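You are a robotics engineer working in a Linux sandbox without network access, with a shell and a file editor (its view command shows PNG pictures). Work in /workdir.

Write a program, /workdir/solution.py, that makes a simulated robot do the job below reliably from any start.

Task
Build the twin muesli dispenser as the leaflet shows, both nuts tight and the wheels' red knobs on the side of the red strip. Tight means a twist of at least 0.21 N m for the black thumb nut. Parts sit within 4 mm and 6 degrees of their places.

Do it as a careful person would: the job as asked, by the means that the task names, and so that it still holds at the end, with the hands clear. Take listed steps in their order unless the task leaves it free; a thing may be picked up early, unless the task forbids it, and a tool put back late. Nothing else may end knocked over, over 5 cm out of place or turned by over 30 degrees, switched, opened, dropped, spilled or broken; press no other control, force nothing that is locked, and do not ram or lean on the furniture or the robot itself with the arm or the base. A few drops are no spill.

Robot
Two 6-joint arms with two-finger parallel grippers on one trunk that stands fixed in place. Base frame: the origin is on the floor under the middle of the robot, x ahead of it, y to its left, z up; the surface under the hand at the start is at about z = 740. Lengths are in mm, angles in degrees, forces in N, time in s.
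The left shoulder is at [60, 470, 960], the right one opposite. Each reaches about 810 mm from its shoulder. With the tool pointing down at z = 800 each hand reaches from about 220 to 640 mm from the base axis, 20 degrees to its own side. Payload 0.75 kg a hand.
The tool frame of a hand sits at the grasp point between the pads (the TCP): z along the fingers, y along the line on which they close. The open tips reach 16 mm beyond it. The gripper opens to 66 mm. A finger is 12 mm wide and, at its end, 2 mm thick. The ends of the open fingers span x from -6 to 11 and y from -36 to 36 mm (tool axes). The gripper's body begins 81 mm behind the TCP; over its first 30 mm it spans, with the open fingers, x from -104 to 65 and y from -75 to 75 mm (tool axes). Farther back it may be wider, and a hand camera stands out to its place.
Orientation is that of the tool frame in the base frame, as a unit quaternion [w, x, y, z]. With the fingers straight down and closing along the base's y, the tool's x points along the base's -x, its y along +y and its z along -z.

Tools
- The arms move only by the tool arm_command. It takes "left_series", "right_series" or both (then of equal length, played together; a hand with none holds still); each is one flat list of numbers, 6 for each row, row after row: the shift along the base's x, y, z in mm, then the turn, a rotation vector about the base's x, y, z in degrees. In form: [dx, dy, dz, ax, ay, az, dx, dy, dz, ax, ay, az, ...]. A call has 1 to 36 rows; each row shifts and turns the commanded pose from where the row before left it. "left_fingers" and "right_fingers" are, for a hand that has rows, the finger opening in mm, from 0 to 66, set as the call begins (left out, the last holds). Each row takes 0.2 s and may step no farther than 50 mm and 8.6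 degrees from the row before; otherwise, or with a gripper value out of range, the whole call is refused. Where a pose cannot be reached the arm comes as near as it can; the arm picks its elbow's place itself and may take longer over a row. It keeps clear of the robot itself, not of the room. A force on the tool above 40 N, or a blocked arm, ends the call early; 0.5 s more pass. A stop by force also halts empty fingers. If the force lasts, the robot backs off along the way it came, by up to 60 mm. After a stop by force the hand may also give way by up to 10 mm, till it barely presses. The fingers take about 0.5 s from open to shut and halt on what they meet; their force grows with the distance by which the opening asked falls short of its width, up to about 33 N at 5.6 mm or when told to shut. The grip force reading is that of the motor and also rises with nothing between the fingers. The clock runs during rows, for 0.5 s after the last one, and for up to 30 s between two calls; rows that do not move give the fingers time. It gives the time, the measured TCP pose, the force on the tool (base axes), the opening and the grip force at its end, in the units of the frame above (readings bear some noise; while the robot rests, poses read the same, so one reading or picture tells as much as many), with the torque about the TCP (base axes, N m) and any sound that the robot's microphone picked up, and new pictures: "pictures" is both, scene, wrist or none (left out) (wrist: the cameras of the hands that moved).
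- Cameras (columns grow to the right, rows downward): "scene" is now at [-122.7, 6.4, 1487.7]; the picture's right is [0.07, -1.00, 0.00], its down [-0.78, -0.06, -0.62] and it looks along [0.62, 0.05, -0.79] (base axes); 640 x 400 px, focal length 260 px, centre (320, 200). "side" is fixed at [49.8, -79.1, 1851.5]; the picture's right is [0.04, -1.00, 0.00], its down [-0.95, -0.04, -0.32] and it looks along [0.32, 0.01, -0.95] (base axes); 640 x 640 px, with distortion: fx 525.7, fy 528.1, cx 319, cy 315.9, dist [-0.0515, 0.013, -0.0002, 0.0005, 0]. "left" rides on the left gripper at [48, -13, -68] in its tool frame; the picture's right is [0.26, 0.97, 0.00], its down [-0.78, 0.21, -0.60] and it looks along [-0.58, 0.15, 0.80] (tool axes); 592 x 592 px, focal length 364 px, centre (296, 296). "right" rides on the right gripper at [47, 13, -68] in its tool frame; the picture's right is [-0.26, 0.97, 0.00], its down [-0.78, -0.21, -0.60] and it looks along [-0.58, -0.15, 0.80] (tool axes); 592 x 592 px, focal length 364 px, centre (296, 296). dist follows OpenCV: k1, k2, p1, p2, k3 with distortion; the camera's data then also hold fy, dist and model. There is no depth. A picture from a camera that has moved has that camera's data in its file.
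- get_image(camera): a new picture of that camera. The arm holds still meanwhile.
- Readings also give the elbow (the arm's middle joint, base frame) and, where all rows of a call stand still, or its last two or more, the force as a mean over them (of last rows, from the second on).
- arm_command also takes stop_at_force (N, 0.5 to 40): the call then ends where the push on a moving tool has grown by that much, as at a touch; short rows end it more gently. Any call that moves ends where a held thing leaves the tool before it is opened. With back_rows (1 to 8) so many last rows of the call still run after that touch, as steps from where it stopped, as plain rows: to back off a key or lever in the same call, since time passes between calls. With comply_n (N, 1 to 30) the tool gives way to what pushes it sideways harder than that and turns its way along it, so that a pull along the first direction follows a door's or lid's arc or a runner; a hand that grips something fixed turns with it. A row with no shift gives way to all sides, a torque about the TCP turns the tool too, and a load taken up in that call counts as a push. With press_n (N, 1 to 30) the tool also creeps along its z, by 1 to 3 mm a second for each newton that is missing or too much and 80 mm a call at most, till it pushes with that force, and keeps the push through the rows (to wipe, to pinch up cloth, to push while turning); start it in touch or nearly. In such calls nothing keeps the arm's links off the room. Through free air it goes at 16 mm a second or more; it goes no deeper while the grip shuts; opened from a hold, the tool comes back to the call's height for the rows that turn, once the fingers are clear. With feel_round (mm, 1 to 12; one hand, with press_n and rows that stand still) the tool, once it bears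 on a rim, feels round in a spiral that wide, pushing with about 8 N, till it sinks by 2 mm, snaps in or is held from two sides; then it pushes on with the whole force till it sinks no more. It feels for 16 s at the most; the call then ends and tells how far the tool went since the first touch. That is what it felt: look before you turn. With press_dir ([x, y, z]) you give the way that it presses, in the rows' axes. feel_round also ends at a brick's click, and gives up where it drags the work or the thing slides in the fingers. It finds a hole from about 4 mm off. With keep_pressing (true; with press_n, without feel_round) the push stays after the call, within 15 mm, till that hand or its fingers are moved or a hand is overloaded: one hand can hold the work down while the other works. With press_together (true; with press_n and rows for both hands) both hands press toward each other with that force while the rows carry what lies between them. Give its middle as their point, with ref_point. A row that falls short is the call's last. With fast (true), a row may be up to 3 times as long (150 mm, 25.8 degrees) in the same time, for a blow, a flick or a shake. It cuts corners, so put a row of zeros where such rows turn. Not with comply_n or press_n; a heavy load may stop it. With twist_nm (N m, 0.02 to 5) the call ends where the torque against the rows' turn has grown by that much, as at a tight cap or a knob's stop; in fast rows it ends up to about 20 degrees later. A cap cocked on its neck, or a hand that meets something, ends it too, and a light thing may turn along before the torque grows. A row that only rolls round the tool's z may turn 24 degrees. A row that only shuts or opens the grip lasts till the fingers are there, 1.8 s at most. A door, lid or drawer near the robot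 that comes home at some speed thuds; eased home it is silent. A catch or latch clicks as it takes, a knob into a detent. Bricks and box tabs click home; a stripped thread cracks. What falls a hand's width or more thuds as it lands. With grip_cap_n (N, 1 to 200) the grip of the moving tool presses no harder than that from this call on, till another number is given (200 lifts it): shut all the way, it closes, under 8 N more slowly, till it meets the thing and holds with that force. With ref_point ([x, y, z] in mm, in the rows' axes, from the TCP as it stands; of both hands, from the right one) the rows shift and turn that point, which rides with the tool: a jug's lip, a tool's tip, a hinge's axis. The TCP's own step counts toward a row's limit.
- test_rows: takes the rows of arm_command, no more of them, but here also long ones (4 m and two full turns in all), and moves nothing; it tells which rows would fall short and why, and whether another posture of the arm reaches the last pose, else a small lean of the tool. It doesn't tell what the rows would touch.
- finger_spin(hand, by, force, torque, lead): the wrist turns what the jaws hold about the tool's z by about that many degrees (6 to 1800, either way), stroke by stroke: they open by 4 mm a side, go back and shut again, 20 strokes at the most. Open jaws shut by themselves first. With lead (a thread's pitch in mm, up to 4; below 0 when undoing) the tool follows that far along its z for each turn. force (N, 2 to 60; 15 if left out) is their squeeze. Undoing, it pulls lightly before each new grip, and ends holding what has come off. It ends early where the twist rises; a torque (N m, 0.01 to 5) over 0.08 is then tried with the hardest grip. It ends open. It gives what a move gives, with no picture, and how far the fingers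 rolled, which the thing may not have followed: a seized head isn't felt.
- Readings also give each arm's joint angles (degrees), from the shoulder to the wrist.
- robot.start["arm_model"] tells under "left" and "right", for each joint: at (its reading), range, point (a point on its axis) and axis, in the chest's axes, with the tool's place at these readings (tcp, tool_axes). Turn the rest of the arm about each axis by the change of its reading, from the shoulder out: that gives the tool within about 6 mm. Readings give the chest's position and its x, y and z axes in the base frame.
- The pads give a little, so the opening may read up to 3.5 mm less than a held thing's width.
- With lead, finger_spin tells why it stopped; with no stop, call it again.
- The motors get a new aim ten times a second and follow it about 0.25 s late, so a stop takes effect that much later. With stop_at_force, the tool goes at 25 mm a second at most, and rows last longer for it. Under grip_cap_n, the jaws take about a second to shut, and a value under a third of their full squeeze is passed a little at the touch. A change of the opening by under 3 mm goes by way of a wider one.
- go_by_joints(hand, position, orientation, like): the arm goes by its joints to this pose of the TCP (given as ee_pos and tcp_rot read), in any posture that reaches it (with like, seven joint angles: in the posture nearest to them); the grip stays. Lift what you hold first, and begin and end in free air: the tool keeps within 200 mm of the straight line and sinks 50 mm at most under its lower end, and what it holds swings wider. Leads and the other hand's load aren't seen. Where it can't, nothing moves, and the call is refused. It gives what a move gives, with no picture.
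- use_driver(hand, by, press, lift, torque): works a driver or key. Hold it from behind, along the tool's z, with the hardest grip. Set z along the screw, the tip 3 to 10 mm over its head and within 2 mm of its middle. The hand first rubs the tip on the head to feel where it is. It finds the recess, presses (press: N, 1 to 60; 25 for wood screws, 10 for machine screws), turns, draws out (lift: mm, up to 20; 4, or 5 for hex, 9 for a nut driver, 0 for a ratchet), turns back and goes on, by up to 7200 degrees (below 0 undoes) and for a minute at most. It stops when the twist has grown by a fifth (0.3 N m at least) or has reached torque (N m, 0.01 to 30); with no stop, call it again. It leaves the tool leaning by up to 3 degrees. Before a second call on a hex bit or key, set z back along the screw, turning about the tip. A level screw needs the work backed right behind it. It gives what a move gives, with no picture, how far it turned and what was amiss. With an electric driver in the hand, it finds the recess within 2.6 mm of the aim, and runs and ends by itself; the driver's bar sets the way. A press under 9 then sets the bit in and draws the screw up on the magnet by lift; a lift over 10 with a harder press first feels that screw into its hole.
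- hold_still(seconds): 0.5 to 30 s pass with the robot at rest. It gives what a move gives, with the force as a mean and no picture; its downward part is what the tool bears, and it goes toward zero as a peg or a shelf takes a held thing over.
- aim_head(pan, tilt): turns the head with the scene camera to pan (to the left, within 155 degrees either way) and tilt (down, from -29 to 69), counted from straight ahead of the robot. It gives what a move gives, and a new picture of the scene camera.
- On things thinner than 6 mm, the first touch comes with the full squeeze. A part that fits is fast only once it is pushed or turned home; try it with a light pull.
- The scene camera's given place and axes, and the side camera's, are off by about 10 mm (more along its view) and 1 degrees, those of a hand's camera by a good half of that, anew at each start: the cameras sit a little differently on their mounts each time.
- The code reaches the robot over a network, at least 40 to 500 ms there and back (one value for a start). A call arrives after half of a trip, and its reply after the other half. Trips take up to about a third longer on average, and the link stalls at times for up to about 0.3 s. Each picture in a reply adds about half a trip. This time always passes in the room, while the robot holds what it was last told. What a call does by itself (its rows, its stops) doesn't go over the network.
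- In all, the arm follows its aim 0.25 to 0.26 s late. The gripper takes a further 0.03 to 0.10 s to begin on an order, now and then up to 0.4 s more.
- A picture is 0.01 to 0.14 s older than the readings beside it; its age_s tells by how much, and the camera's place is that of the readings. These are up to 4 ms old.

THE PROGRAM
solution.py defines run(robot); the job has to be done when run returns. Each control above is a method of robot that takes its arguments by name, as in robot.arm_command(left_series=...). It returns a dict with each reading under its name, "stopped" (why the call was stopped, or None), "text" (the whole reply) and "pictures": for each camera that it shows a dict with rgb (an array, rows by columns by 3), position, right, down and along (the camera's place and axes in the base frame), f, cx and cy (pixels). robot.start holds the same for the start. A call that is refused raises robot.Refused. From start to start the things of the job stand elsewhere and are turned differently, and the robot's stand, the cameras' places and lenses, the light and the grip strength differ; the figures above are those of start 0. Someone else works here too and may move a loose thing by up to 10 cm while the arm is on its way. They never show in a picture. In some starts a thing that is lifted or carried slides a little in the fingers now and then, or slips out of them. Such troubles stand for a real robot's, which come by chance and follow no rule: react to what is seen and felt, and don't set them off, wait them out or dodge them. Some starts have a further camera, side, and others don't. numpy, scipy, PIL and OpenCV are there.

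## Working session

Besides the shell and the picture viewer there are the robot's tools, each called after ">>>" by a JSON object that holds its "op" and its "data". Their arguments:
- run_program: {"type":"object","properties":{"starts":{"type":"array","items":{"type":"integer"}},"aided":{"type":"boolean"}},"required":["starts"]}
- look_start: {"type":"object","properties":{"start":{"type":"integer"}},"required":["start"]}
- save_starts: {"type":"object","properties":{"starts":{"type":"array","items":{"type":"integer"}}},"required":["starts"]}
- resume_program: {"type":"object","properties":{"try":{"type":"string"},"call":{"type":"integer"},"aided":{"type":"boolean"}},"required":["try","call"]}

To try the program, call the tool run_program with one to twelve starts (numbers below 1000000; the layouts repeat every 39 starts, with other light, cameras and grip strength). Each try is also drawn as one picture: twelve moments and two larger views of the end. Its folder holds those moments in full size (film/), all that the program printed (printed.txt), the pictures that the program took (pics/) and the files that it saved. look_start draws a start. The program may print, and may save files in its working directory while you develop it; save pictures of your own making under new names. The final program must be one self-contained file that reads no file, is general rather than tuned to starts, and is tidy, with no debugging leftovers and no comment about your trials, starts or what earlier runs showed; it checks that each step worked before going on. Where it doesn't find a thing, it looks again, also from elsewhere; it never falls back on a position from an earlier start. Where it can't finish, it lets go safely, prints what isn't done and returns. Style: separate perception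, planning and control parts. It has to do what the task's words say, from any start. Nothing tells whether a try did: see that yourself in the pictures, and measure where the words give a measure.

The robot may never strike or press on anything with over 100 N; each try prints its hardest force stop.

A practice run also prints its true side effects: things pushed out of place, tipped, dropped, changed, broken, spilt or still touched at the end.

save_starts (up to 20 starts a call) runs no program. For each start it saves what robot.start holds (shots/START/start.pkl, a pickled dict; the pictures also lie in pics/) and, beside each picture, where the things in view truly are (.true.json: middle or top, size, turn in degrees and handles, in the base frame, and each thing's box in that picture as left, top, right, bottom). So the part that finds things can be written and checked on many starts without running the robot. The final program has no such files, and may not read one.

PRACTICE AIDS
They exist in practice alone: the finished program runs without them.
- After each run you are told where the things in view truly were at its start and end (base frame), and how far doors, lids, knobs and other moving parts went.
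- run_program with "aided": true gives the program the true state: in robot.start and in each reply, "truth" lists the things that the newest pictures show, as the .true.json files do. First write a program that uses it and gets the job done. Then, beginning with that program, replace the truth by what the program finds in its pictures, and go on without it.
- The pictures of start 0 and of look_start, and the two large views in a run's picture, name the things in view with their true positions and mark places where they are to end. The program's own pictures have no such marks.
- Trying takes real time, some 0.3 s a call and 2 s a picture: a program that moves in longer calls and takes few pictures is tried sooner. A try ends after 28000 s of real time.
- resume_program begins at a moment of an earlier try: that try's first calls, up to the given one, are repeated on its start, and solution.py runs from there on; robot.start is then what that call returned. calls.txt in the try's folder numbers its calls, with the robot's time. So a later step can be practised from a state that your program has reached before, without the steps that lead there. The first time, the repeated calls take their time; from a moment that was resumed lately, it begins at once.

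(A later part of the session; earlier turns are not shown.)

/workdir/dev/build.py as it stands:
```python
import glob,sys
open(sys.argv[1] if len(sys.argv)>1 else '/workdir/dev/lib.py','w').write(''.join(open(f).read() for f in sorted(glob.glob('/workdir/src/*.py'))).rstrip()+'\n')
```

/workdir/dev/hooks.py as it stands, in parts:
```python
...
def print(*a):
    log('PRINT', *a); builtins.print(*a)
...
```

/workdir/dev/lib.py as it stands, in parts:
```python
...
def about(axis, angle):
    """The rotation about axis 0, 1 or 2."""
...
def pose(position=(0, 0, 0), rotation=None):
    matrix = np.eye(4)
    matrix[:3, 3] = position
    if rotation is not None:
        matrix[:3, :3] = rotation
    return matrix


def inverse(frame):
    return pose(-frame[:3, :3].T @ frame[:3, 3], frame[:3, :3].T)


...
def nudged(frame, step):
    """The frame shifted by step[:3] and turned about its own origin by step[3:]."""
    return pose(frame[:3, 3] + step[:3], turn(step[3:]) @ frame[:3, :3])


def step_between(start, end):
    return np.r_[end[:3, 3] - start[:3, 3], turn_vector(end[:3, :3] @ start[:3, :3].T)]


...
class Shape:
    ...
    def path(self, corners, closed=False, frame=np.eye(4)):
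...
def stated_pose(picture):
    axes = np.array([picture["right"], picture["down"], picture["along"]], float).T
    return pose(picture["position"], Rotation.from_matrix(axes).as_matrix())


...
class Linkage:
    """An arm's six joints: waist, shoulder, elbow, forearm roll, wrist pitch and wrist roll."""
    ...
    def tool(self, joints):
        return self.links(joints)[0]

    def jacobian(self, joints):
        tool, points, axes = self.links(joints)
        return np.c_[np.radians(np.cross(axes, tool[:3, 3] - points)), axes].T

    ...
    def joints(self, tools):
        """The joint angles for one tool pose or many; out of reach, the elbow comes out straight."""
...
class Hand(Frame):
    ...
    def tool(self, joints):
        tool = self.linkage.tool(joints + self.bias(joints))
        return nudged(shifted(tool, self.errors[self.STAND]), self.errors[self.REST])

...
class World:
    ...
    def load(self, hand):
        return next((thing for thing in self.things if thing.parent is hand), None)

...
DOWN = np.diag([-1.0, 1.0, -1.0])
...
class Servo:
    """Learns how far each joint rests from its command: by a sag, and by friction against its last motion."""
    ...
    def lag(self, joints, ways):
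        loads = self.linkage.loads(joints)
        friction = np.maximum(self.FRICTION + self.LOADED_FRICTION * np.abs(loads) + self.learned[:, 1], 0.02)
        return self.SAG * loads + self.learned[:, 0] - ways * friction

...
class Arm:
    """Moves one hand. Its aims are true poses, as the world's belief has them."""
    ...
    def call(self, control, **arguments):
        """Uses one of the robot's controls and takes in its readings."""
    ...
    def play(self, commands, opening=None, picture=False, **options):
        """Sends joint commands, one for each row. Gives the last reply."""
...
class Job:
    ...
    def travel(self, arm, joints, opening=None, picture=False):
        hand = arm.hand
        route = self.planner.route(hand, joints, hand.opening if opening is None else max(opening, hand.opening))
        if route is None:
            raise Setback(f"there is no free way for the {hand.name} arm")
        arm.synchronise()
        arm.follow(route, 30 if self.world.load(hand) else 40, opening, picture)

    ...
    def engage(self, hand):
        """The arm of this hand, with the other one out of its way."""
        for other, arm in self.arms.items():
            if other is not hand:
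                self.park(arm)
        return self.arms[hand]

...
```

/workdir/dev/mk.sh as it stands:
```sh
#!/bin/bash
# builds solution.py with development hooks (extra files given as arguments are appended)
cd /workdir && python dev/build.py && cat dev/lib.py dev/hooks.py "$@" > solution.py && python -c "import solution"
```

```bash
cd /workdir && cat runs/010_start4/pics/010_left.json | head -c 900; echo; ls runs/010_start4/pics | grep json | tr '\n' ' ' | cut -c1-400; cat > tmp/st.py <<'E'
import sys, json, glob, pickle; sys.path.insert(0,'dev')
from lib import *
np.set_printoptions(linewidth=220, suppress=True, precision=3)
for s in (4,22):
    st=pickle.load(open(f'shots/{s}/start.pkl','rb')); W=World(st); h=W.hands[0]; arm=Arm(None,W,h)
    q0 = arm.linkage.joints(pose((430, 100, 1010), about(2, 20) @ DOWN)); c0=q0-arm.servo.lag(q0,0)
    fs=sorted(glob.glob(f'runs/010_start{s}/pics/*_left.json'))
    xs=[-1]+list(np.r_[np.arange(-0.9, 0.61, 0.1), np.arange(0.5, -1.01, -0.1)])+[-1]*3+[0, 0.1, 0.05, 0, 0, 0.2]*2
    print(len(fs),len(xs),q0,arm.servo.lag(q0,0))
    for f,x in zip(fs[-len(xs):],xs):
        P=json.load(open(f)); q=h.linkage.joints(stated_pose(P)@inverse(h.mounts[0]))
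        print('%5.2f'%x, q-c0, q-c0-x)
E
python tmp/st.py
```

```text
{"position": [381.9, 63.2, 1093.0], "right": [-0.5683, 0.8215, -0.046], "down": [0.6476, 0.4811, 0.591], "along": [0.5076, 0.306, -0.8054], "f": 363.7, "cx": 296.0, "cy": 296.0, "age_s": 0.046}
000_left.json 000_right.json 000_scene.json 000_side.json 005_left.json 006_left.json 007_left.json 009_left.json 010_left.json 011_left.json 012_left.json 013_left.json 014_left.json 016_left.json 017_left.json 018_left.json 019_left.json 020_left.json 021_left.json 023_left.json 024_left.json 025_left.json 026_left.json 027_left.json 028_left.json 030_left.json 031_left.json 032_left.json 033_le
50 48 [-45.     36.563  44.952   0.     98.485 -65.   ] [ 0.     1.51   0.401  0.    -0.     0.   ]
-1.00 [-1.286  0.593 -1.278 -1.133 -0.704 -1.167] [-0.286  1.593 -0.278 -0.133  0.296 -0.167]
-0.90 [-1.228  0.674 -1.15  -1.123 -0.57  -1.095] [-0.328  1.574 -0.25  -0.223  0.33  -0.195]
-0.80 [-1.083  0.699 -1.138 -1.115 -0.428 -0.994] [-0.283  1.499 -0.338 -0.315  0.372 -0.194]
-0.70 [-1.074  0.579 -0.916 -0.723 -0.356 -0.923] [-0.374  1.279 -0.216 -0.023  0.344 -0.223]
-0.60 [-0.821  0.585 -0.402 -0.713 -0.462 -0.713] [-0.221  1.185  0.198 -0.113  0.138 -0.113]
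-0.50 [-0.72   0.605 -0.026 -0.715 -0.497 -0.644] [-0.22   1.105  0.474 -0.215  0.003 -0.144]
-0.40 [-0.686  0.666 -0.15  -0.355 -0.208 -0.62 ] [-0.286  1.066  0.25   0.045  0.192 -0.22 ]
-0.30 [-0.643  0.618  0.029 -0.341 -0.312 -0.542] [-0.343  0.918  0.329 -0.041 -0.012 -0.242]
-0.20 [-0.535  0.601  0.239 -0.219 -0.004 -0.467] [-0.335  0.801  0.439 -0.019  0.196 -0.267]
-0.10 [-0.428  0.634  0.2   -0.21  -0.002 -0.37 ] [-0.328  0.734  0.3   -0.11   0.098 -0.27 ]
-0.00 [-0.288  0.63   0.328 -0.117 -0.035 -0.255] [-0.288  0.63   0.328 -0.117 -0.035 -0.255]
 0.10 [-0.189  0.692  0.354  0.018 -0.005 -0.177] [-0.289  0.592  0.254 -0.082 -0.105 -0.277]
 0.20 [-0.059  0.642  0.617  0.152 -0.064 -0.033] [-0.259  0.442  0.417 -0.048 -0.264 -0.233]
 0.30 [0.01  1.143 0.594 0.157 0.516 0.006] [-0.29   0.843  0.294 -0.143  0.216 -0.294]
 0.40 [0.085 1.124 0.631 0.508 0.51  0.115] [-0.315  0.724  0.231  0.108  0.11  -0.285]
 0.50 [0.136 1.224 0.487 0.585 0.726 0.176] [-0.364  0.724 -0.013  0.085  0.226 -0.324]
 0.60 [0.255 1.344 0.39  0.607 0.771 0.301] [-0.345  0.744 -0.21   0.007  0.171 -0.299]
 0.50 [0.235 1.318 0.551 0.624 0.701 0.286] [-0.265  0.818  0.051  0.124  0.201 -0.214]
 0.40 [0.236 1.513 0.507 0.618 0.779 0.292] [-0.164  1.113  0.107  0.218  0.379 -0.108]
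 0.30 [0.253 1.465 0.703 0.332 0.321 0.293] [-0.047  1.165  0.403  0.032  0.021 -0.007]
 0.20 [0.25  1.427 0.718 0.314 0.43  0.288] [0.05  1.227 0.518 0.114 0.23  0.088]
 0.10 [0.093 1.498 0.608 0.319 0.37  0.171] [-0.007  1.398  0.508  0.219  0.27   0.071]
 0.00 [ 0.075  1.467 -0.039  0.296  0.743  0.144] [ 0.075  1.467 -0.039  0.296  0.743  0.144]
-0.10 [-0.064  1.494 -0.088  0.262  0.524  0.004] [0.036 1.594 0.012 0.362 0.624 0.104]
-0.20 [-0.076  1.56  -0.211 -0.214  0.383 -0.07 ] [ 0.124  1.76  -0.011 -0.014  0.583  0.13 ]
-0.30 [-0.437  1.432  0.025 -0.2   -0.036 -0.374] [-0.137  1.732  0.325  0.1    0.264 -0.074]
-0.40 [-0.504  1.44  -0.031 -0.175  0.013 -0.459] [-0.104  1.84   0.369  0.225  0.413 -0.059]
-0.50 [-0.518  1.459 -0.112 -0.399 -0.153 -0.457] [-0.018  1.959  0.388  0.101  0.347  0.043]
-0.60 [-0.51   1.352  0.031 -0.585 -0.24  -0.511] [0.09  1.952 0.631 0.015 0.36  0.089]
-0.70 [-0.552  1.428 -0.184 -0.6   -0.337 -0.565] [0.148 2.128 0.516 0.1   0.363 0.135]
-0.80 [-0.8    1.387 -0.972 -0.595 -0.039 -0.771] [-0.     2.187 -0.172  0.205  0.761  0.029]
-0.90 [-0.799  1.353 -0.921 -0.782 -0.265 -0.865] [ 0.101  2.253 -0.021  0.118  0.635  0.035]
-1.00 [-0.937  1.145 -0.714 -0.782 -0.874 -0.918] [0.063 2.145 0.286 0.218 0.126 0.082]
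-1.00 [-0.954  1.098 -0.672 -0.779 -0.887 -0.927] [0.046 2.098 0.328 0.221 0.113 0.073]
-1.00 [-0.953  1.048 -0.623 -0.782 -0.906 -0.922] [0.047 2.048 0.377 0.218 0.094 0.078]
-1.00 [-0.953  1.023 -0.694 -0.783 -0.825 -0.923] [0.047 2.023 0.306 0.217 0.175 0.077]
 0.00 [-0.216  0.622  0.234 -0.094 -0.246 -0.127] [-0.216  0.622  0.234 -0.094 -0.246 -0.127]
 0.10 [-0.043  0.701  0.508  0.057 -0.1   -0.009] [-0.143  0.601  0.408 -0.043 -0.2   -0.109]
 0.05 [-0.174  0.905 -0.16  -0.071  0.306 -0.183] [-0.224  0.855 -0.21  -0.121  0.256 -0.233]
 0.00 [-0.124  0.852  0.09  -0.23  -0.071 -0.277] [-0.124  0.852  0.09  -0.23  -0.071 -0.277]
 0.00 [-0.267  0.804  0.311  0.026 -0.094 -0.321] [-0.267  0.804  0.311  0.026 -0.094 -0.321]
 0.20 [ 0.001  1.33   0.167  0.291  0.772 -0.041] [-0.199  1.13  -0.033  0.091  0.572 -0.241]
 0.00 [-0.093  1.548  1.463 -0.113 -0.347 -0.111] [-0.093  1.548  1.463 -0.113 -0.347 -0.111]
 0.10 [ 0.076  1.572 -0.061 -0.025  0.504  0.214] [-0.024  1.472 -0.161 -0.125  0.404  0.114]
 0.05 [-0.242  1.685  0.732  0.135  0.087 -0.121] [-0.292  1.635  0.682  0.085  0.037 -0.171]
 0.00 [-0.216  1.174  0.456  0.146  0.346 -0.023] [-0.216  1.174  0.456  0.146  0.346 -0.023]
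 0.00 [-0.006  1.152  0.767  0.22  -0.209  0.013] [-0.006  1.152  0.767  0.22  -0.209  0.013]
 0.20 [0.132 1.711 0.137 0.218 0.77  0.314] [-0.068  1.511 -0.063  0.018  0.57   0.114]
50 48 [-45.     36.563  44.952   0.     98.485 -65.   ] [ 0.     1.51   0.401  0.    -0.     0.   ]
-1.00 [-1.106  0.469 -0.48  -1.205 -1.617 -1.294] [-0.106  1.469  0.52  -0.205 -0.617 -0.294]
-0.90 [-1.102  0.45  -0.083 -0.978 -1.628 -0.808] [-0.202  1.35   0.817 -0.078 -0.728  0.092]
-0.80 [-1.091  0.36   0.09  -0.723 -1.454 -0.737] [-0.291  1.16   0.89   0.077 -0.654  0.063]
-0.70 [-0.932  0.453 -0.105 -0.737 -0.796 -0.772] [-0.232  1.153  0.595 -0.037 -0.096 -0.072]
-0.60 [-0.733  0.402  0.408 -0.732 -1.234 -0.493] [-0.133  1.002  1.008 -0.132 -0.634  0.107]
-0.50 [-0.718  0.488  0.371 -0.483 -1.129 -0.42 ] [-0.218  0.988  0.871  0.017 -0.629  0.08 ]
-0.40 [-0.609  0.447  0.175 -0.493 -0.623 -0.288] [-0.209  0.847  0.575 -0.093 -0.223  0.112]
-0.30 [-0.447  0.49   0.414 -0.508 -0.773 -0.324] [-0.147  0.79   0.714 -0.208 -0.473 -0.024]
-0.20 [-0.381  0.755  0.354 -0.309 -0.269 -0.218] [-0.181  0.955  0.554 -0.109 -0.069 -0.018]
-0.10 [-0.324  0.75   0.282 -0.292 -0.251 -0.094] [-0.224  0.85   0.382 -0.192 -0.151  0.006]
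-0.00 [-0.266  0.777  0.625 -0.033 -0.28   0.066] [-0.266  0.777  0.625 -0.033 -0.28   0.066]
 0.10 [-0.087  0.873  0.593 -0.037 -0.257  0.236] [-0.187  0.773  0.493 -0.137 -0.357  0.136]
 0.20 [-0.042  0.999  0.703  0.231 -0.2    0.12 ] [-0.242  0.799  0.503  0.031 -0.4   -0.08 ]
 0.30 [ 0.235  1.024  1.425  0.24  -0.438  0.441] [-0.065  0.724  1.125 -0.06  -0.738  0.141]
 0.40 [0.301 1.097 1.295 0.223 0.073 0.527] [-0.099  0.697  0.895 -0.177 -0.327  0.127]
 0.50 [ 0.339  1.188  1.387  0.228 -0.069  0.575] [-0.161  0.688  0.887 -0.272 -0.569  0.075]
 0.60 [0.445 1.376 1.465 0.483 0.322 0.765] [-0.155  0.776  0.865 -0.117 -0.278  0.165]
 0.50 [0.442 1.416 1.39  0.496 0.286 0.764] [-0.058  0.916  0.89  -0.004 -0.214  0.264]
 0.40 [0.45  1.356 1.216 0.492 0.268 0.761] [ 0.05   0.956  0.816  0.092 -0.132  0.361]
 0.30 [ 0.445  1.524  0.887  0.349 -0.017  0.779] [ 0.145  1.224  0.587  0.049 -0.317  0.479]
 0.20 [0.411 1.417 0.529 0.34  0.2   0.645] [ 0.211  1.217  0.329  0.14  -0.     0.445]
 0.10 [ 0.253  1.494  0.718  0.194 -0.303  0.439] [ 0.153  1.394  0.618  0.094 -0.403  0.339]
 0.00 [ 0.121  1.415  0.624  0.2   -0.141  0.272] [ 0.121  1.415  0.624  0.2   -0.141  0.272]
-0.10 [ 0.101  1.417  0.565  0.064 -0.122  0.209] [ 0.201  1.517  0.665  0.164 -0.022  0.309]
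-0.20 [-0.028  1.383 -0.064 -0.065  0.015 -0.022] [0.172 1.583 0.136 0.135 0.215 0.178]
-0.30 [-0.118  1.411 -0.005 -0.256 -0.093 -0.215] [0.182 1.711 0.295 0.044 0.207 0.085]
-0.40 [-0.315  1.353 -0.005 -0.241 -0.179 -0.413] [ 0.085  1.753  0.395  0.159  0.221 -0.013]
-0.50 [-0.384  1.451  0.009 -0.358 -0.65  -0.592] [ 0.116  1.951  0.509  0.142 -0.15  -0.092]
-0.60 [-0.505  1.46  -0.084 -0.501 -0.836 -0.555] [ 0.095  2.06   0.516  0.099 -0.236  0.045]
-0.70 [-0.619  1.424 -0.136 -0.515 -0.788 -0.566] [ 0.081  2.124  0.564  0.185 -0.088  0.134]
-0.80 [-0.717  1.38  -0.152 -0.639 -0.763 -0.772] [0.083 2.18  0.648 0.161 0.037 0.028]
-0.90 [-0.793  1.242 -0.763 -0.679 -0.557 -0.831] [0.107 2.142 0.137 0.221 0.343 0.069]
-1.00 [-0.838  1.338 -0.729 -0.86  -1.043 -0.91 ] [ 0.162  2.338  0.271  0.14  -0.043  0.09 ]
-1.00 [-0.852  1.29  -0.683 -0.866 -1.059 -0.917] [ 0.148  2.29   0.317  0.134 -0.059  0.083]
-1.00 [-0.858  1.254 -0.656 -0.873 -1.074 -0.939] [ 0.142  2.254  0.344  0.127 -0.074  0.061]
-1.00 [-0.858  1.15  -0.575 -0.845 -1.071 -0.927] [ 0.142  2.15   0.425  0.155 -0.071  0.073]
 0.00 [-0.019  0.996  0.438 -0.26  -0.039  0.009] [-0.019  0.996  0.438 -0.26  -0.039  0.009]
 0.10 [-0.071  1.037  0.745  0.04  -0.299  0.018] [-0.171  0.937  0.645 -0.06  -0.399 -0.082]
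 0.05 [-0.049  0.829  0.474 -0.3   -0.459  0.045] [-0.099  0.779  0.424 -0.35  -0.509 -0.005]
 0.00 [-0.01   0.876  0.371 -0.265 -0.153  0.059] [-0.01   0.876  0.371 -0.265 -0.153  0.059]
 0.00 [-0.109  0.826  0.582 -0.305 -0.331 -0.06 ] [-0.109  0.826  0.582 -0.305 -0.331 -0.06 ]
 0.20 [ 0.177  1.011  0.791 -0.18  -0.171  0.316] [-0.023  0.811  0.591 -0.38  -0.371  0.116]
 0.00 [-0.034  1.273  1.156  0.023 -0.461 -0.025] [-0.034  1.273  1.156  0.023 -0.461 -0.025]
 0.10 [0.102 1.543 0.284 0.127 0.332 0.133] [0.002 1.443 0.184 0.027 0.232 0.033]
 0.05 [ 0.126  1.338  0.737 -0.008 -0.121  0.3  ] [ 0.076  1.288  0.687 -0.058 -0.171  0.25 ]
 0.00 [ 0.045  1.479  1.087 -0.022 -0.66   0.123] [ 0.045  1.479  1.087 -0.022 -0.66   0.123]
 0.00 [ 0.085  1.427  0.596 -0.093 -0.02   0.279] [ 0.085  1.427  0.596 -0.093 -0.02   0.279]
 0.20 [ 0.291  1.427  1.594  0.307 -0.352  0.307] [ 0.091  1.227  1.394  0.107 -0.552  0.107]
```

```bash
cd /workdir && cat > dev/x_servo.py <<'E'

def _run(robot):
    job = Job(robot); L = []
    arm = list(job.arms.values())[0]; hand = arm.hand
    job.engage(hand)
    q0 = arm.linkage.joints(pose((430, 130, 1000), about(2, 20) @ DOWN))
    job.travel(arm, q0, picture=True)
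    c0 = q0 - arm.servo.lag(q0, 0)
    def note(tag, r):
        L.append((tag, arm.linkage.joints(arm.command) - c0, hand.joints - c0, r[hand.name + '_wrist_force'], r[hand.name + '_ft_torque'], r['time']))
        pickle.dump(L, open('stair.pkl', 'wb'))
    def go(tag, rows, mask=np.ones(6)):
        note(tag, arm.play([c0 + np.array(x) * mask for x in rows], picture=True))
    def raw(tag, rows):
        r = arm.call('arm_command', left_series=np.ravel(rows).tolist(), pictures='wrist')
        for row in rows: arm.command = nudged(arm.command, np.array(row, float))
        note(tag, r)
    go('pre', [0, 0])
    for k in range(2): raw('tinyroll', [[0, 0, 0, 0, 0, 0.04]] * 36)
    for k in range(2): raw('tinyz', [[0, 0, 0.04, 0, 0, 0]] * 36)
    raw('up', [[0, 0, 3, 0, 0, 0]] * 4)
    for k in range(10): raw('z', [[0, 0, 1, 0, 0, 0]] + [[0] * 6] * 2)
    go('back', [0, 0, 0, 0])
    E = np.eye(6)[2]
    for x in np.arange(0.1, 1.55, 0.1): go('elbow', [x, x, x], E)
    go('back', [0, 0, 0, 0])
    for k in range(5):
        go('slow', list(np.linspace(0, -1.5, 4)) + list(np.linspace(-1.5, 0, 30)) + [0, 0])
    for k in range(5):
        go('fast', [-1.5] * 4 + [0] * 5)
    for k in range(3): go('wait', [0] * 5)
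    for k in range(5):
        go('away', [-1.5] * 4)
        T = arm.linkage.tool(c0); arm.command = T
        r = arm.call("go_by_joints", hand=hand.name, position=T[:3, 3].tolist(), orientation=np.roll(Rotation.from_matrix(T[:3, :3]).as_quat(), 1).tolist(), like=np.insert(hand.joints * arm.linkage.senses, 2, 0.0).tolist())
        go('joints', [0])
E
dev/mk.sh dev/x_servo.py
```

```text
(no output)
```

>>> {"op": "run_program", "data": {"starts": [4]}}

```text
start 4: the program ran to its end; ended at 149 s after 65 calls; force stops 0; side effects: none; picture: runs/011_start4/film.png
truly, at the start (base frame, mm): dispenser base middle [436.0, 26.0, 801.0], turned -89.0 degrees; wooden yoke middle [285.0, -21.0, 745.0], turned 103.0 degrees; portion cup middle [581.0, 159.0, 761.0], turned -85.0 degrees; black pillar middle [542.0, -70.0, 780.0], turned 178.0 degrees; wheel chamber middle [560.0, 43.0, 777.0], turned 8.0 degrees; paddle wheel middle [313.0, 204.0, 758.0], turned -76.0 degrees; clear hopper middle [586.0, 324.0, 794.0], turned 116.0 degrees; hopper lid middle [457.0, 376.0, 756.0], turned 6.0 degrees; portion cup middle [401.0, -234.0, 761.0], turned -57.0 degrees; black pillar middle [576.0, -170.0, 780.0], turned 67.0 degrees; wheel chamber middle [544.0, -239.0, 777.0], turned -93.0 degrees; paddle wheel middle [297.0, -331.0, 758.0], turned 46.0 degrees; clear hopper middle [523.0, -419.0, 794.0], turned -10.0 degrees; hopper lid middle [360.0, -507.0, 756.0], turned -125.0 degrees; black thumb nut middle [475.0, 241.0, 748.0], turned 89.0 degrees; black thumb nut middle [466.0, -330.0, 748.0], turned 0.0 degrees
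truly, at the end (base frame, mm): dispenser base middle [436.0, 26.0, 801.0], turned -89.0 degrees; wooden yoke middle [285.0, -21.0, 745.0], turned 103.0 degrees; portion cup middle [581.0, 159.0, 761.0], turned -85.0 degrees; black pillar middle [542.0, -70.0, 780.0], turned 178.0 degrees; wheel chamber middle [560.0, 43.0, 777.0], turned 8.0 degrees; paddle wheel middle [313.0, 204.0, 758.0], turned -76.0 degrees; clear hopper middle [586.0, 324.0, 794.0], turned 116.0 degrees; hopper lid middle [457.0, 376.0, 756.0], turned 6.0 degrees; portion cup middle [401.0, -234.0, 761.0], turned -57.0 degrees; black pillar middle [576.0, -170.0, 780.0], turned 67.0 degrees; wheel chamber middle [544.0, -239.0, 777.0], turned -93.0 degrees; paddle wheel middle [297.0, -331.0, 758.0], turned 46.0 degrees; clear hopper middle [523.0, -419.0, 794.0], turned -10.0 degrees; hopper lid middle [360.0, -507.0, 756.0], turned -125.0 degrees; black thumb nut middle [475.0, 241.0, 748.0], turned 89.0 degrees; black thumb nut middle [466.0, -330.0, 748.0], turned 0.0 degrees
calls 65 sim 149 real 187 cpu 3
```

```bash
cd /workdir && cat > tmp/st2.py <<'E'
import pickle, numpy as np, sys
np.set_printoptions(linewidth=220, suppress=True, precision=2, floatmode='fixed', sign=' ')
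for tag,c,q,f,t,tm in pickle.load(open(sys.argv[1],'rb')): print('%-8s'%tag, c, q, q-c, np.array(f), '%.1f'%tm)
E
python tmp/st2.py runs/011_start4/stair.pkl
```

```text
pre      [ 0.00  0.00 -0.00 -0.00  0.00  0.00] [ 0.05  0.62  0.69 -0.00  0.09 -0.05] [ 0.05  0.62  0.69 -0.00  0.09 -0.05] [-6.50  5.40 -3.00] 9.0
tinyroll [-0.01  0.00 -0.00  0.03  0.00 -1.45] [-0.03  0.66  0.44  0.14  0.04 -1.36] [-0.01  0.66  0.44  0.11  0.04  0.09] [ 2.00 -1.20  1.60] 17.0
tinyroll [-0.03  0.00 -0.00  0.07  0.00 -2.90] [-0.04  0.72  0.51  0.14  0.00 -2.61] [-0.02  0.72  0.51  0.07  0.00  0.29] [-0.10  1.10 -0.70] 24.8
tinyz    [-0.03  0.03 -0.32  0.07  0.30 -2.90] [-0.03  0.74  0.51  0.13  0.01 -2.61] [-0.01  0.71  0.84  0.06 -0.28  0.30] [-0.50  0.70 -0.90] 32.7
tinyz    [-0.03  0.06 -0.65  0.07  0.59 -2.90] [-0.02  0.78  0.48  0.14  0.04 -2.60] [ 0.00  0.73  1.13  0.07 -0.55  0.30] [-1.70  0.50  0.10] 40.5
up       [-0.03  0.38 -3.50  0.07  3.11 -2.90] [-0.00  0.77 -1.68  0.14  2.42 -2.58] [ 0.02  0.39  1.82  0.07 -0.69  0.32] [-6.90  6.20 -4.30] 42.0
z        [-0.03  0.42 -3.75  0.07  3.33 -2.90] [ 0.00  0.78 -1.73  0.14  2.44 -2.58] [ 0.03  0.36  2.02  0.07 -0.89  0.32] [-5.40  6.40 -3.00] 43.3
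z        [-0.03  0.46 -4.00  0.07  3.55 -2.90] [-0.00  0.82 -1.90  0.14  2.74 -2.56] [ 0.02  0.36  2.10  0.07 -0.81  0.34] [-6.10  4.50 -3.00] 44.5
z        [-0.03  0.49 -4.26  0.07  3.76 -2.90] [-0.01  0.81 -2.18  0.13  2.91 -2.57] [ 0.02  0.32  2.08  0.07 -0.85  0.33] [-6.40  5.30 -4.00] 45.8
z        [-0.03  0.53 -4.51  0.07  3.98 -2.90] [-0.02  0.90 -2.79  0.15  3.33 -2.62] [ 0.00  0.37  1.72  0.08 -0.66  0.28] [-6.80  6.40 -3.00] 47.0
z        [-0.03  0.57 -4.77  0.07  4.20 -2.90] [-0.03  0.92 -2.87  0.15  3.35 -2.61] [ 0.00  0.35  1.90  0.08 -0.85  0.28] [-4.70  4.40 -2.30] 48.3
z        [-0.03  0.61 -5.03  0.07  4.42 -2.90] [-0.02  0.92 -3.16  0.15  3.67 -2.61] [ 0.01  0.31  1.87  0.08 -0.76  0.29] [-6.70  6.90 -3.70] 49.6
z        [-0.03  0.65 -5.30  0.07  4.65 -2.90] [ 0.00  0.88 -3.56  0.14  3.98 -2.57] [ 0.03  0.23  1.74  0.07 -0.67  0.32] [-7.70  6.20 -3.90] 50.8
z        [-0.03  0.70 -5.56  0.07  4.87 -2.90] [-0.00  0.92 -3.63  0.14  3.99 -2.57] [ 0.03  0.22  1.93  0.07 -0.87  0.33] [-4.60  4.70 -2.80] 52.1
z        [-0.03  0.74 -5.83  0.07  5.09 -2.90] [-0.01  0.92 -3.99  0.12  4.33 -2.58] [ 0.01  0.18  1.84  0.05 -0.77  0.32] [-8.50  7.00 -5.00] 53.3
z        [-0.03  0.79 -6.11  0.07  5.32 -2.90] [-0.03  1.17 -4.76  0.14  4.85 -2.60] [-0.00  0.38  1.35  0.07 -0.47  0.30] [-8.10  7.00 -3.90] 54.6
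back     [ 0.00  0.00 -0.00 -0.00  0.00  0.00] [-0.02  1.08  0.16  0.13 -0.13 -0.32] [-0.02  1.08  0.16  0.13 -0.13 -0.32] [ 3.70 -3.20  2.70] 56.2
elbow    [ 0.00  0.00  0.10 -0.00  0.00  0.00] [-0.03  1.05  0.71  0.14 -0.43 -0.30] [-0.03  1.05  0.61  0.14 -0.43 -0.30] [ 3.80 -2.80  1.40] 57.5
elbow    [ 0.00  0.00  0.20  0.00  0.00 -0.00] [-0.04  1.06  1.03  0.14 -0.71 -0.29] [-0.04  1.06  0.83  0.14 -0.71 -0.29] [ 5.40 -4.60  2.20] 58.7
elbow    [ 0.00  0.00  0.30  0.00  0.00  0.00] [-0.03  1.04  1.32  0.12 -0.85 -0.18] [-0.03  1.04  1.02  0.12 -0.85 -0.18] [ 5.90 -5.70  2.50] 60.0
elbow    [ 0.00  0.00  0.40 -0.00  0.00  0.00] [-0.06  0.98  1.88  0.13 -0.85 -0.20] [-0.06  0.98  1.48  0.13 -0.85 -0.20] [-0.60  1.80 -1.20] 61.3
elbow    [ 0.00  0.00  0.50  0.00  0.00  0.00] [-0.05  0.96  1.90  0.14 -0.86 -0.19] [-0.05  0.96  1.40  0.14 -0.86 -0.19] [ 2.00 -1.30 -0.20] 62.5
elbow    [ 0.00 -0.00  0.60  0.00  0.00 -0.00] [-0.05  0.96  1.88  0.14 -0.84 -0.19] [-0.05  0.96  1.28  0.14 -0.84 -0.19] [ 0.90 -1.50 -0.20] 63.8
elbow    [ 0.00  0.00  0.70 -0.00  0.00  0.00] [-0.05  0.96  1.86  0.14 -0.82 -0.19] [-0.05  0.96  1.16  0.14 -0.82 -0.19] [ 3.00 -1.90 -0.10] 65.0
elbow    [ 0.00  0.00  0.80 -0.00  0.00  0.00] [-0.02  0.96  1.92  0.15 -0.61 -0.16] [-0.02  0.96  1.12  0.15 -0.61 -0.16] [-0.30  0.70 -0.70] 66.3
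elbow    [ 0.00  0.00  0.90 -0.00  0.00  0.00] [-0.02  0.96  1.90  0.15 -0.59 -0.16] [-0.02  0.96  1.00  0.15 -0.59 -0.16] [-1.20  0.10 -1.00] 67.6
elbow    [ 0.00  0.00  1.00 -0.00  0.00  0.00] [-0.02  0.93  1.97  0.15 -0.62 -0.16] [-0.02  0.93  0.97  0.15 -0.62 -0.16] [ 4.90 -4.10  0.60] 68.8
elbow    [ 0.00  0.00  1.10  0.00  0.00  0.00] [-0.04  0.85  2.24  0.14 -0.76 -0.17] [-0.04  0.85  1.14  0.14 -0.76 -0.17] [ 5.00 -6.10  3.70] 70.1
elbow    [ 0.00  0.00  1.20 -0.00  0.00  0.00] [-0.01  0.92  2.38  0.14 -0.91 -0.13] [-0.01  0.92  1.18  0.14 -0.91 -0.13] [ 6.00 -5.30  3.00] 71.4
elbow    [ 0.00  0.00  1.30 -0.00  0.00  0.00] [-0.02  0.94  2.34  0.13 -0.46 -0.14] [-0.02  0.94  1.04  0.13 -0.46 -0.14] [-3.40  2.70 -1.80] 72.6
elbow    [ 0.00  0.00  1.40 -0.00  0.00  0.00] [-0.02  0.95  2.29  0.13 -0.46 -0.14] [-0.02  0.95  0.89  0.13 -0.46 -0.14] [-2.60  2.20 -1.20] 73.9
elbow    [ 0.00 -0.00  1.50 -0.00  0.00 -0.00] [-0.02  0.94  2.33  0.13 -0.60 -0.14] [-0.02  0.94  0.83  0.13 -0.60 -0.14] [ 3.60 -4.40  1.90] 75.2
back     [ 0.00  0.00 -0.00 -0.00  0.00  0.00] [ 0.03  0.91  2.00  0.07 -0.78 -0.07] [ 0.03  0.91  2.00  0.07 -0.78 -0.07] [-2.70  1.20 -3.00] 76.6
slow     [ 0.00  0.00 -0.00 -0.00  0.00  0.00] [-0.13  0.20  0.98  0.24 -0.77 -0.07] [-0.13  0.20  0.98  0.24 -0.77 -0.07] [-1.80  1.20  0.90] 84.5
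slow     [ 0.00  0.00 -0.00 -0.00  0.00  0.00] [-0.13  0.29  0.87 -0.04 -0.61 -0.08] [-0.13  0.29  0.87 -0.04 -0.61 -0.08] [ 1.70 -1.30  2.60] 92.3
slow     [ 0.00  0.00 -0.00 -0.00  0.00  0.00] [-0.34  0.25  1.44  0.14 -0.85 -0.06] [-0.34  0.25  1.44  0.14 -0.85 -0.06] [ 3.00 -3.30  3.30] 100.2
slow     [ 0.00  0.00 -0.00 -0.00  0.00  0.00] [-0.31  0.38  1.05  0.02 -0.48  0.30] [-0.31  0.38  1.05  0.02 -0.48  0.30] [-3.30  3.70 -0.70] 108.1
slow     [ 0.00  0.00 -0.00 -0.00  0.00  0.00] [-0.29  0.39  1.06  0.03 -0.59  0.20] [-0.29  0.39  1.06  0.03 -0.59  0.20] [-1.60  1.60  0.80] 115.9
fast     [ 0.00  0.00 -0.00 -0.00  0.00  0.00] [-0.22  0.45  0.95  0.20 -0.23  0.24] [-0.22  0.45  0.95  0.20 -0.23  0.24] [-4.20  4.80 -1.80] 118.4
fast     [ 0.00  0.00 -0.00 -0.00  0.00  0.00] [ 0.04  0.13  1.07  0.09 -0.85  0.47] [ 0.04  0.13  1.07  0.09 -0.85  0.47] [ 1.90 -1.20  2.10] 120.9
fast     [ 0.00  0.00 -0.00 -0.00  0.00  0.00] [ 0.13  0.41  1.20  0.31 -0.66  0.48] [ 0.13  0.41  1.20  0.31 -0.66  0.48] [-3.10  3.50 -1.70] 123.3
fast     [ 0.00  0.00 -0.00 -0.00  0.00  0.00] [-0.05 -0.19  1.33  0.25 -1.03  0.26] [-0.05 -0.19  1.33  0.25 -1.03  0.26] [ 0.40 -0.60  2.90] 125.8
fast     [ 0.00  0.00 -0.00 -0.00  0.00  0.00] [-0.02  0.19  0.92  0.37 -0.85  0.26] [-0.02  0.19  0.92  0.37 -0.85  0.26] [ 1.10 -1.10  1.80] 128.3
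wait     [ 0.00  0.00 -0.00 -0.00  0.00  0.00] [-0.02  0.20  1.01  0.38 -0.85  0.26] [-0.02  0.20  1.01  0.38 -0.85  0.26] [ 1.30 -0.90  1.70] 130.0
wait     [ 0.00  0.00 -0.00 -0.00  0.00  0.00] [ 0.01  0.20  1.10  0.38 -0.87  0.28] [ 0.01  0.20  1.10  0.38 -0.87  0.28] [-0.10 -0.10  1.70] 131.7
wait     [ 0.00  0.00 -0.00 -0.00  0.00  0.00] [ 0.02  0.23  1.14  0.39 -0.86  0.29] [ 0.02  0.23  1.14  0.39 -0.86  0.29] [ 0.20 -0.30  1.70] 133.3
away     [-1.50 -1.50 -1.50 -1.50 -1.50 -1.50] [-1.67 -0.02  0.67 -1.01 -2.17 -0.82] [-0.17  1.48  2.17  0.49 -0.67  0.68] [ 2.60 -3.40 -1.50] 134.8
joints   [ 0.00  0.00 -0.00 -0.00  0.00  0.00] [-0.01  0.48  0.60  0.02  0.03 -0.17] [-0.01  0.48  0.60  0.02  0.03 -0.17] [-5.80  4.80 -2.90] 136.6
away     [-1.50 -1.50 -1.50 -1.50 -1.50 -1.50] [-1.43  0.50 -0.53 -1.49 -1.54 -1.22] [ 0.07  2.00  0.97  0.01 -0.04  0.28] [ 1.00 -1.90 -2.20] 138.1
joints   [ 0.00  0.00 -0.00 -0.00  0.00  0.00] [-0.04  0.44  0.49 -0.11 -0.37 -0.42] [-0.04  0.44  0.49 -0.11 -0.37 -0.42] [ 2.90 -2.10  2.20] 139.7
away     [-1.50 -1.50 -1.50 -1.50 -1.50 -1.50] [-1.48  0.44 -1.37 -1.39 -1.06 -1.45] [ 0.02  1.94  0.13  0.11  0.44  0.05] [ 6.00 -5.80  0.10] 141.2
joints   [ 0.00  0.00 -0.00 -0.00  0.00  0.00] [ 0.02  0.43  0.32 -0.16 -0.20 -0.02] [ 0.02  0.43  0.32 -0.16 -0.20 -0.02] [-0.10 -0.40  1.00] 142.9
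away     [-1.50 -1.50 -1.50 -1.50 -1.50 -1.50] [-1.29 -0.04 -0.44 -1.46 -1.82 -1.24] [ 0.21  1.46  1.06  0.04 -0.32  0.26] [ 6.90 -5.90  0.60] 144.4
joints   [ 0.00  0.00 -0.00 -0.00  0.00  0.00] [-0.05  0.16  0.29 -0.18 -0.45 -0.05] [-0.05  0.16  0.29 -0.18 -0.45 -0.05] [ 0.60 -1.00  1.80] 146.1
away     [-1.50 -1.50 -1.50 -1.50 -1.50 -1.50] [-1.68  0.14 -0.71 -1.14 -1.25 -1.68] [-0.18  1.64  0.79  0.36  0.25 -0.18] [-0.80  0.80 -3.10] 147.6
joints   [ 0.00  0.00 -0.00 -0.00  0.00  0.00] [ 0.01  0.32  0.11 -0.14 -0.09 -0.05] [ 0.01  0.32  0.11 -0.14 -0.09 -0.05] [ 1.70 -1.20  1.60] 149.2
```

```bash
cd /workdir && cat > tmp/st3.py <<'E'
import pickle, sys; sys.path.insert(0,'dev')
from lib import *
np.set_printoptions(linewidth=220, suppress=True, precision=2, floatmode='fixed', sign=' ')
lk=Linkage(-1); q0=lk.joints(pose((430, 130, 1000), about(2, 20) @ DOWN)); print(q0, Servo(lk).lag(q0,0)); c0=q0-Servo(lk).lag(q0,0)
for tag,c,q,f,t,tm in pickle.load(open(sys.argv[1],'rb')):
    J=lk.jacobian(c0+q); tau=np.degrees(J[:3].T@f)/1000+J[3:].T@t
    print('%-8s'%tag, q-c, tau, step_between(lk.tool(c0+c+Servo(lk).lag(q0,0)),lk.tool(c0+q)))
E
python tmp/st3.py runs/011_start4/stair.pkl
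```

```text
[-42.58  30.28  57.68   0.00  92.04 -62.58] [ 0.00  1.43  0.40  0.00  0.00  0.00]
pre      [ 0.05  0.62  0.69 -0.00  0.09 -0.05] [-0.20  1.01  2.37 -0.14  1.58 -0.01] [-1.05  1.60  5.56 -0.29 -0.31  0.10]
tinyroll [-0.01  0.66  0.44  0.11  0.04  0.09] [ 0.25 -0.70 -0.91  0.13 -0.47 -0.01] [-0.44  0.74  6.55 -0.39 -0.58 -0.10]
tinyroll [-0.02  0.72  0.51  0.07  0.00  0.29] [ 0.38  0.27  0.32  0.16  0.12 -0.01] [-0.58  0.68  5.69 -0.36 -0.49 -0.31]
tinyz    [-0.01  0.71  0.84  0.06 -0.28  0.30] [ 0.10  0.38  0.40  0.03  0.14 -0.01] [-0.60  0.77  4.01 -0.34 -0.46 -0.30]
tinyz    [ 0.00  0.73  1.13  0.07 -0.55  0.30] [-0.42 -0.16  0.23 -0.18  0.28  0.03] [-0.52  0.86  2.36 -0.30 -0.44 -0.30]
up       [ 0.02  0.39  1.82  0.07 -0.69  0.32] [-0.03  1.45  2.74 -0.06  1.68 -0.02] [-1.84  2.29  1.74 -0.16 -0.28 -0.29]
z        [ 0.03  0.36  2.02  0.07 -0.89  0.32] [ 0.52  0.86  2.18  0.20  1.49  0.01] [-1.75  2.26  0.97 -0.18 -0.31 -0.29]
z        [ 0.02  0.36  2.10  0.07 -0.81  0.34] [-0.41  0.93  2.07 -0.17  1.37  0.01] [-2.14  2.61  0.47 -0.07 -0.18 -0.31]
z        [ 0.02  0.32  2.08  0.07 -0.85  0.33] [-0.21  1.38  2.50 -0.10  1.53 -0.00] [-2.05  2.42  1.00 -0.15 -0.26 -0.30]
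z        [ 0.00  0.37  1.72  0.08 -0.66  0.28] [ 0.01  0.80  2.35 -0.03  1.74  0.05] [-1.78  2.07  2.43 -0.21 -0.35 -0.27]
z        [ 0.00  0.35  1.90  0.08 -0.85  0.28] [ 0.01  0.63  1.65 -0.01  1.16  0.02] [-1.70  1.96  1.63 -0.23 -0.37 -0.28]
z        [ 0.01  0.31  1.87  0.08 -0.76  0.29] [ 0.22  1.11  2.59  0.10  1.79  0.06] [-1.85  2.20  2.14 -0.21 -0.35 -0.27]
z        [ 0.03  0.23  1.74  0.07 -0.67  0.32] [-0.35  1.17  2.66 -0.17  1.84  0.03] [-1.76  2.29  3.56 -0.31 -0.44 -0.29]
z        [ 0.03  0.22  1.93  0.07 -0.87  0.33] [ 0.17  0.86  1.81  0.03  1.21  0.01] [-1.67  2.17  2.66 -0.32 -0.46 -0.29]
z        [ 0.01  0.18  1.84  0.05 -0.77  0.32] [-0.29  1.63  3.16 -0.12  2.07 -0.01] [-1.89  2.14  3.46 -0.35 -0.46 -0.30]
z        [-0.00  0.38  1.35  0.07 -0.47  0.30] [-0.16  1.07  2.75 -0.09  2.00 -0.00] [-1.51  1.70  4.29 -0.34 -0.47 -0.29]
back     [-0.02  1.08  0.16  0.13 -0.13 -0.32] [ 0.08 -1.01 -1.60  0.02 -0.86 -0.01] [ 0.89 -0.47  4.32 -0.39 -0.61  0.30]
elbow    [-0.03  1.05  0.61  0.14 -0.43 -0.30] [ 0.28 -0.39 -1.19  0.08 -0.83 -0.02] [ 0.56 -0.24  2.21 -0.31 -0.54  0.28]
elbow    [-0.04  1.06  0.83  0.14 -0.71 -0.29] [ 0.15 -0.69 -1.88  0.05 -1.28 -0.02] [ 0.69 -0.44  1.03 -0.34 -0.58  0.25]
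elbow    [-0.03  1.04  1.02  0.12 -0.85 -0.18] [-0.08 -0.80 -2.19 -0.07 -1.51 -0.02] [ 0.56 -0.36  0.21 -0.34 -0.54  0.15]
elbow    [-0.06  0.98  1.48  0.13 -0.85 -0.20] [ 0.43  0.41  0.55  0.19  0.20  0.03] [-0.73  0.64 -1.76 -0.04 -0.25  0.15]
elbow    [-0.05  0.96  1.40  0.14 -0.86 -0.19] [ 0.18  0.14 -0.44  0.08 -0.51  0.02] [-0.46  0.50 -1.14 -0.12 -0.33  0.15]
elbow    [-0.05  0.96  1.28  0.14 -0.84 -0.19] [-0.27  0.10 -0.33 -0.15 -0.40  0.02] [-0.20  0.27 -0.52 -0.19 -0.41  0.14]
elbow    [-0.05  0.96  1.16  0.14 -0.82 -0.19] [ 0.30  0.27 -0.56  0.12 -0.61  0.02] [ 0.06  0.04  0.10 -0.26 -0.48  0.14]
elbow    [-0.02  0.96  1.12  0.15 -0.61 -0.16] [ 0.23  0.16  0.18  0.06 -0.02 -0.07] [-0.22  0.62  0.38 -0.14 -0.37  0.14]
elbow    [-0.02  0.96  1.00  0.15 -0.59 -0.16] [-0.36  0.32  0.34 -0.11  0.05 -0.01] [ 0.03  0.38  1.01 -0.21 -0.45  0.14]
elbow    [-0.02  0.93  0.97  0.15 -0.62 -0.16] [ 0.15 -0.04 -1.39  0.05 -1.25  0.00] [ 0.16  0.26  1.43 -0.27 -0.51  0.13]
elbow    [-0.04  0.85  1.14  0.14 -0.76 -0.17] [-0.54 -1.42 -2.48 -0.23 -1.40 -0.01] [-0.04  0.27  1.13 -0.30 -0.54  0.14]
elbow    [-0.01  0.92  1.18  0.14 -0.91 -0.13] [ 0.04 -1.09 -2.33  0.05 -1.46  0.03] [ 0.46  0.17  0.34 -0.33 -0.57  0.12]
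elbow    [-0.02  0.94  1.04  0.13 -0.46 -0.14] [-0.16  0.71  1.34 -0.11  0.82  0.01] [-0.46  0.77  0.97 -0.12 -0.33  0.12]
elbow    [-0.02  0.95  0.89  0.13 -0.46 -0.14] [-0.02  0.47  1.01 -0.07  0.66 -0.05] [-0.09  0.41  1.59 -0.20 -0.42  0.12]
elbow    [-0.02  0.94  0.83  0.13 -0.60 -0.14] [-0.40 -0.65 -1.57 -0.17 -1.02  0.00] [ 0.46 -0.01  2.03 -0.35 -0.58  0.12]
back     [ 0.03  0.91  2.00  0.07 -0.78 -0.07] [-0.48  1.50  1.55 -0.15  0.66  0.01] [-1.83  2.41 -3.80  0.25  0.17  0.11]
slow     [-0.13  0.20  0.98  0.24 -0.77 -0.07] [-0.15 -0.72 -0.05 -0.10  0.25 -0.02] [-0.33 -0.13  7.80 -0.79 -1.21 -0.06]
slow     [-0.13  0.29  0.87 -0.04 -0.61 -0.08] [ 0.12 -1.03 -1.01 -0.00 -0.26 -0.02] [-1.07 -0.77  7.53 -0.89 -0.92 -0.06]
slow     [-0.34  0.25  1.44  0.14 -0.85 -0.06] [-0.17 -1.28 -1.66 -0.10 -0.72 -0.02] [-2.66 -0.94  4.92 -0.57 -0.83 -0.28]
slow     [-0.31  0.38  1.05  0.02 -0.48  0.30] [ 0.22  0.01  1.02  0.02  0.88  0.01] [-2.70 -1.09  5.80 -0.58 -0.67 -0.61]
slow     [-0.29  0.39  1.06  0.03 -0.59  0.20] [ 0.08 -0.47  0.21 -0.02  0.48 -0.04] [-2.29 -1.17  5.62 -0.63 -0.73 -0.49]
fast     [-0.22  0.45  0.95  0.20 -0.23  0.24] [ 0.32  0.48  1.60  0.11  1.14  0.02] [-2.12  0.24  5.70 -0.30 -0.62 -0.46]
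fast     [ 0.04  0.13  1.07  0.09 -0.85  0.47] [ 0.21 -1.03 -1.13  0.04 -0.54 -0.01] [ 0.27  0.63  7.89 -0.93 -1.15 -0.43]
fast     [ 0.13  0.41  1.20  0.31 -0.66  0.48] [ 0.26  0.49  1.24  0.03  0.78 -0.01] [ 0.70  2.35  4.75 -0.36 -0.86 -0.34]
fast     [-0.05 -0.19  1.33  0.25 -1.03  0.26] [-0.10 -1.48 -1.07 -0.06 -0.21  0.01] [-0.26  0.76  9.37 -0.98 -1.44 -0.30]
fast     [-0.02  0.19  0.92  0.37 -0.85  0.26] [-0.02 -0.95 -0.96 -0.01 -0.44 -0.01] [ 0.99  0.63  8.14 -0.78 -1.40 -0.27]
wait     [-0.02  0.20  1.01  0.38 -0.85  0.26] [ 0.12 -0.91 -0.94  0.01 -0.45 -0.01] [ 0.82  0.81  7.63 -0.72 -1.34 -0.27]
wait     [ 0.01  0.20  1.10  0.38 -0.87  0.28] [-0.06 -1.00 -0.66 -0.10 -0.15 -0.01] [ 0.86  1.17  7.12 -0.66 -1.29 -0.26]
wait     [ 0.02  0.23  1.14  0.39 -0.86  0.29] [-0.01 -0.93 -0.67 -0.05 -0.17 -0.03] [ 0.80  1.33  6.70 -0.61 -1.24 -0.26]
away     [-0.17  1.48  2.17  0.49 -0.67  0.68] [-0.31  1.17 -0.12 -0.05 -0.64  0.01] [-2.05  2.31 -9.98  1.17  0.44 -0.80]
joints   [-0.01  0.48  0.60  0.02  0.03 -0.17] [-0.19  0.95  2.12 -0.13  1.36 -0.01] [-1.12  0.98  7.26 -0.47 -0.54  0.16]
away     [ 0.07  2.00  0.97  0.01 -0.04  0.28] [-0.34  1.36  0.45 -0.09 -0.25  0.01] [-0.26  1.18 -8.16  0.78  0.76 -0.21]
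joints   [-0.04  0.44  0.49 -0.11 -0.37 -0.42] [ 0.21 -0.96 -1.35  0.05 -0.75 -0.00] [-0.33 -0.73  8.28 -0.95 -0.86  0.37]
away     [ 0.02  1.94  0.13  0.11  0.44  0.05] [ 0.04  0.57 -1.35  0.08 -1.53  0.00] [ 0.30  0.56 -3.18  0.55  0.41 -0.03]
joints   [ 0.02  0.43  0.32 -0.16 -0.20 -0.02] [-0.21 -0.60 -0.45 -0.11 -0.16  0.03] [-0.09 -0.42  9.24 -0.99 -0.84  0.04]
away     [ 0.21  1.46  1.06  0.04 -0.32  0.26] [ 0.30  0.39 -1.62  0.15 -1.64  0.02] [ 0.81  2.05 -3.77  0.29  0.22 -0.03]
joints   [-0.05  0.16  0.29 -0.18 -0.45 -0.05] [-0.18 -0.96 -0.86 -0.16 -0.34  0.01] [-0.01 -1.39 11.74 -1.37 -1.23 -0.01]
away     [-0.18  1.64  0.79  0.36  0.25 -0.18] [-0.01  1.63  1.29  0.02  0.39  0.01] [-1.59  1.03 -4.05  0.84  0.37  0.03]
joints   [ 0.01  0.32  0.11 -0.14 -0.09 -0.05] [ 0.14 -0.77 -0.94 -0.06 -0.49 -0.01] [ 0.01 -0.56 11.30 -1.11 -1.01  0.05]
```

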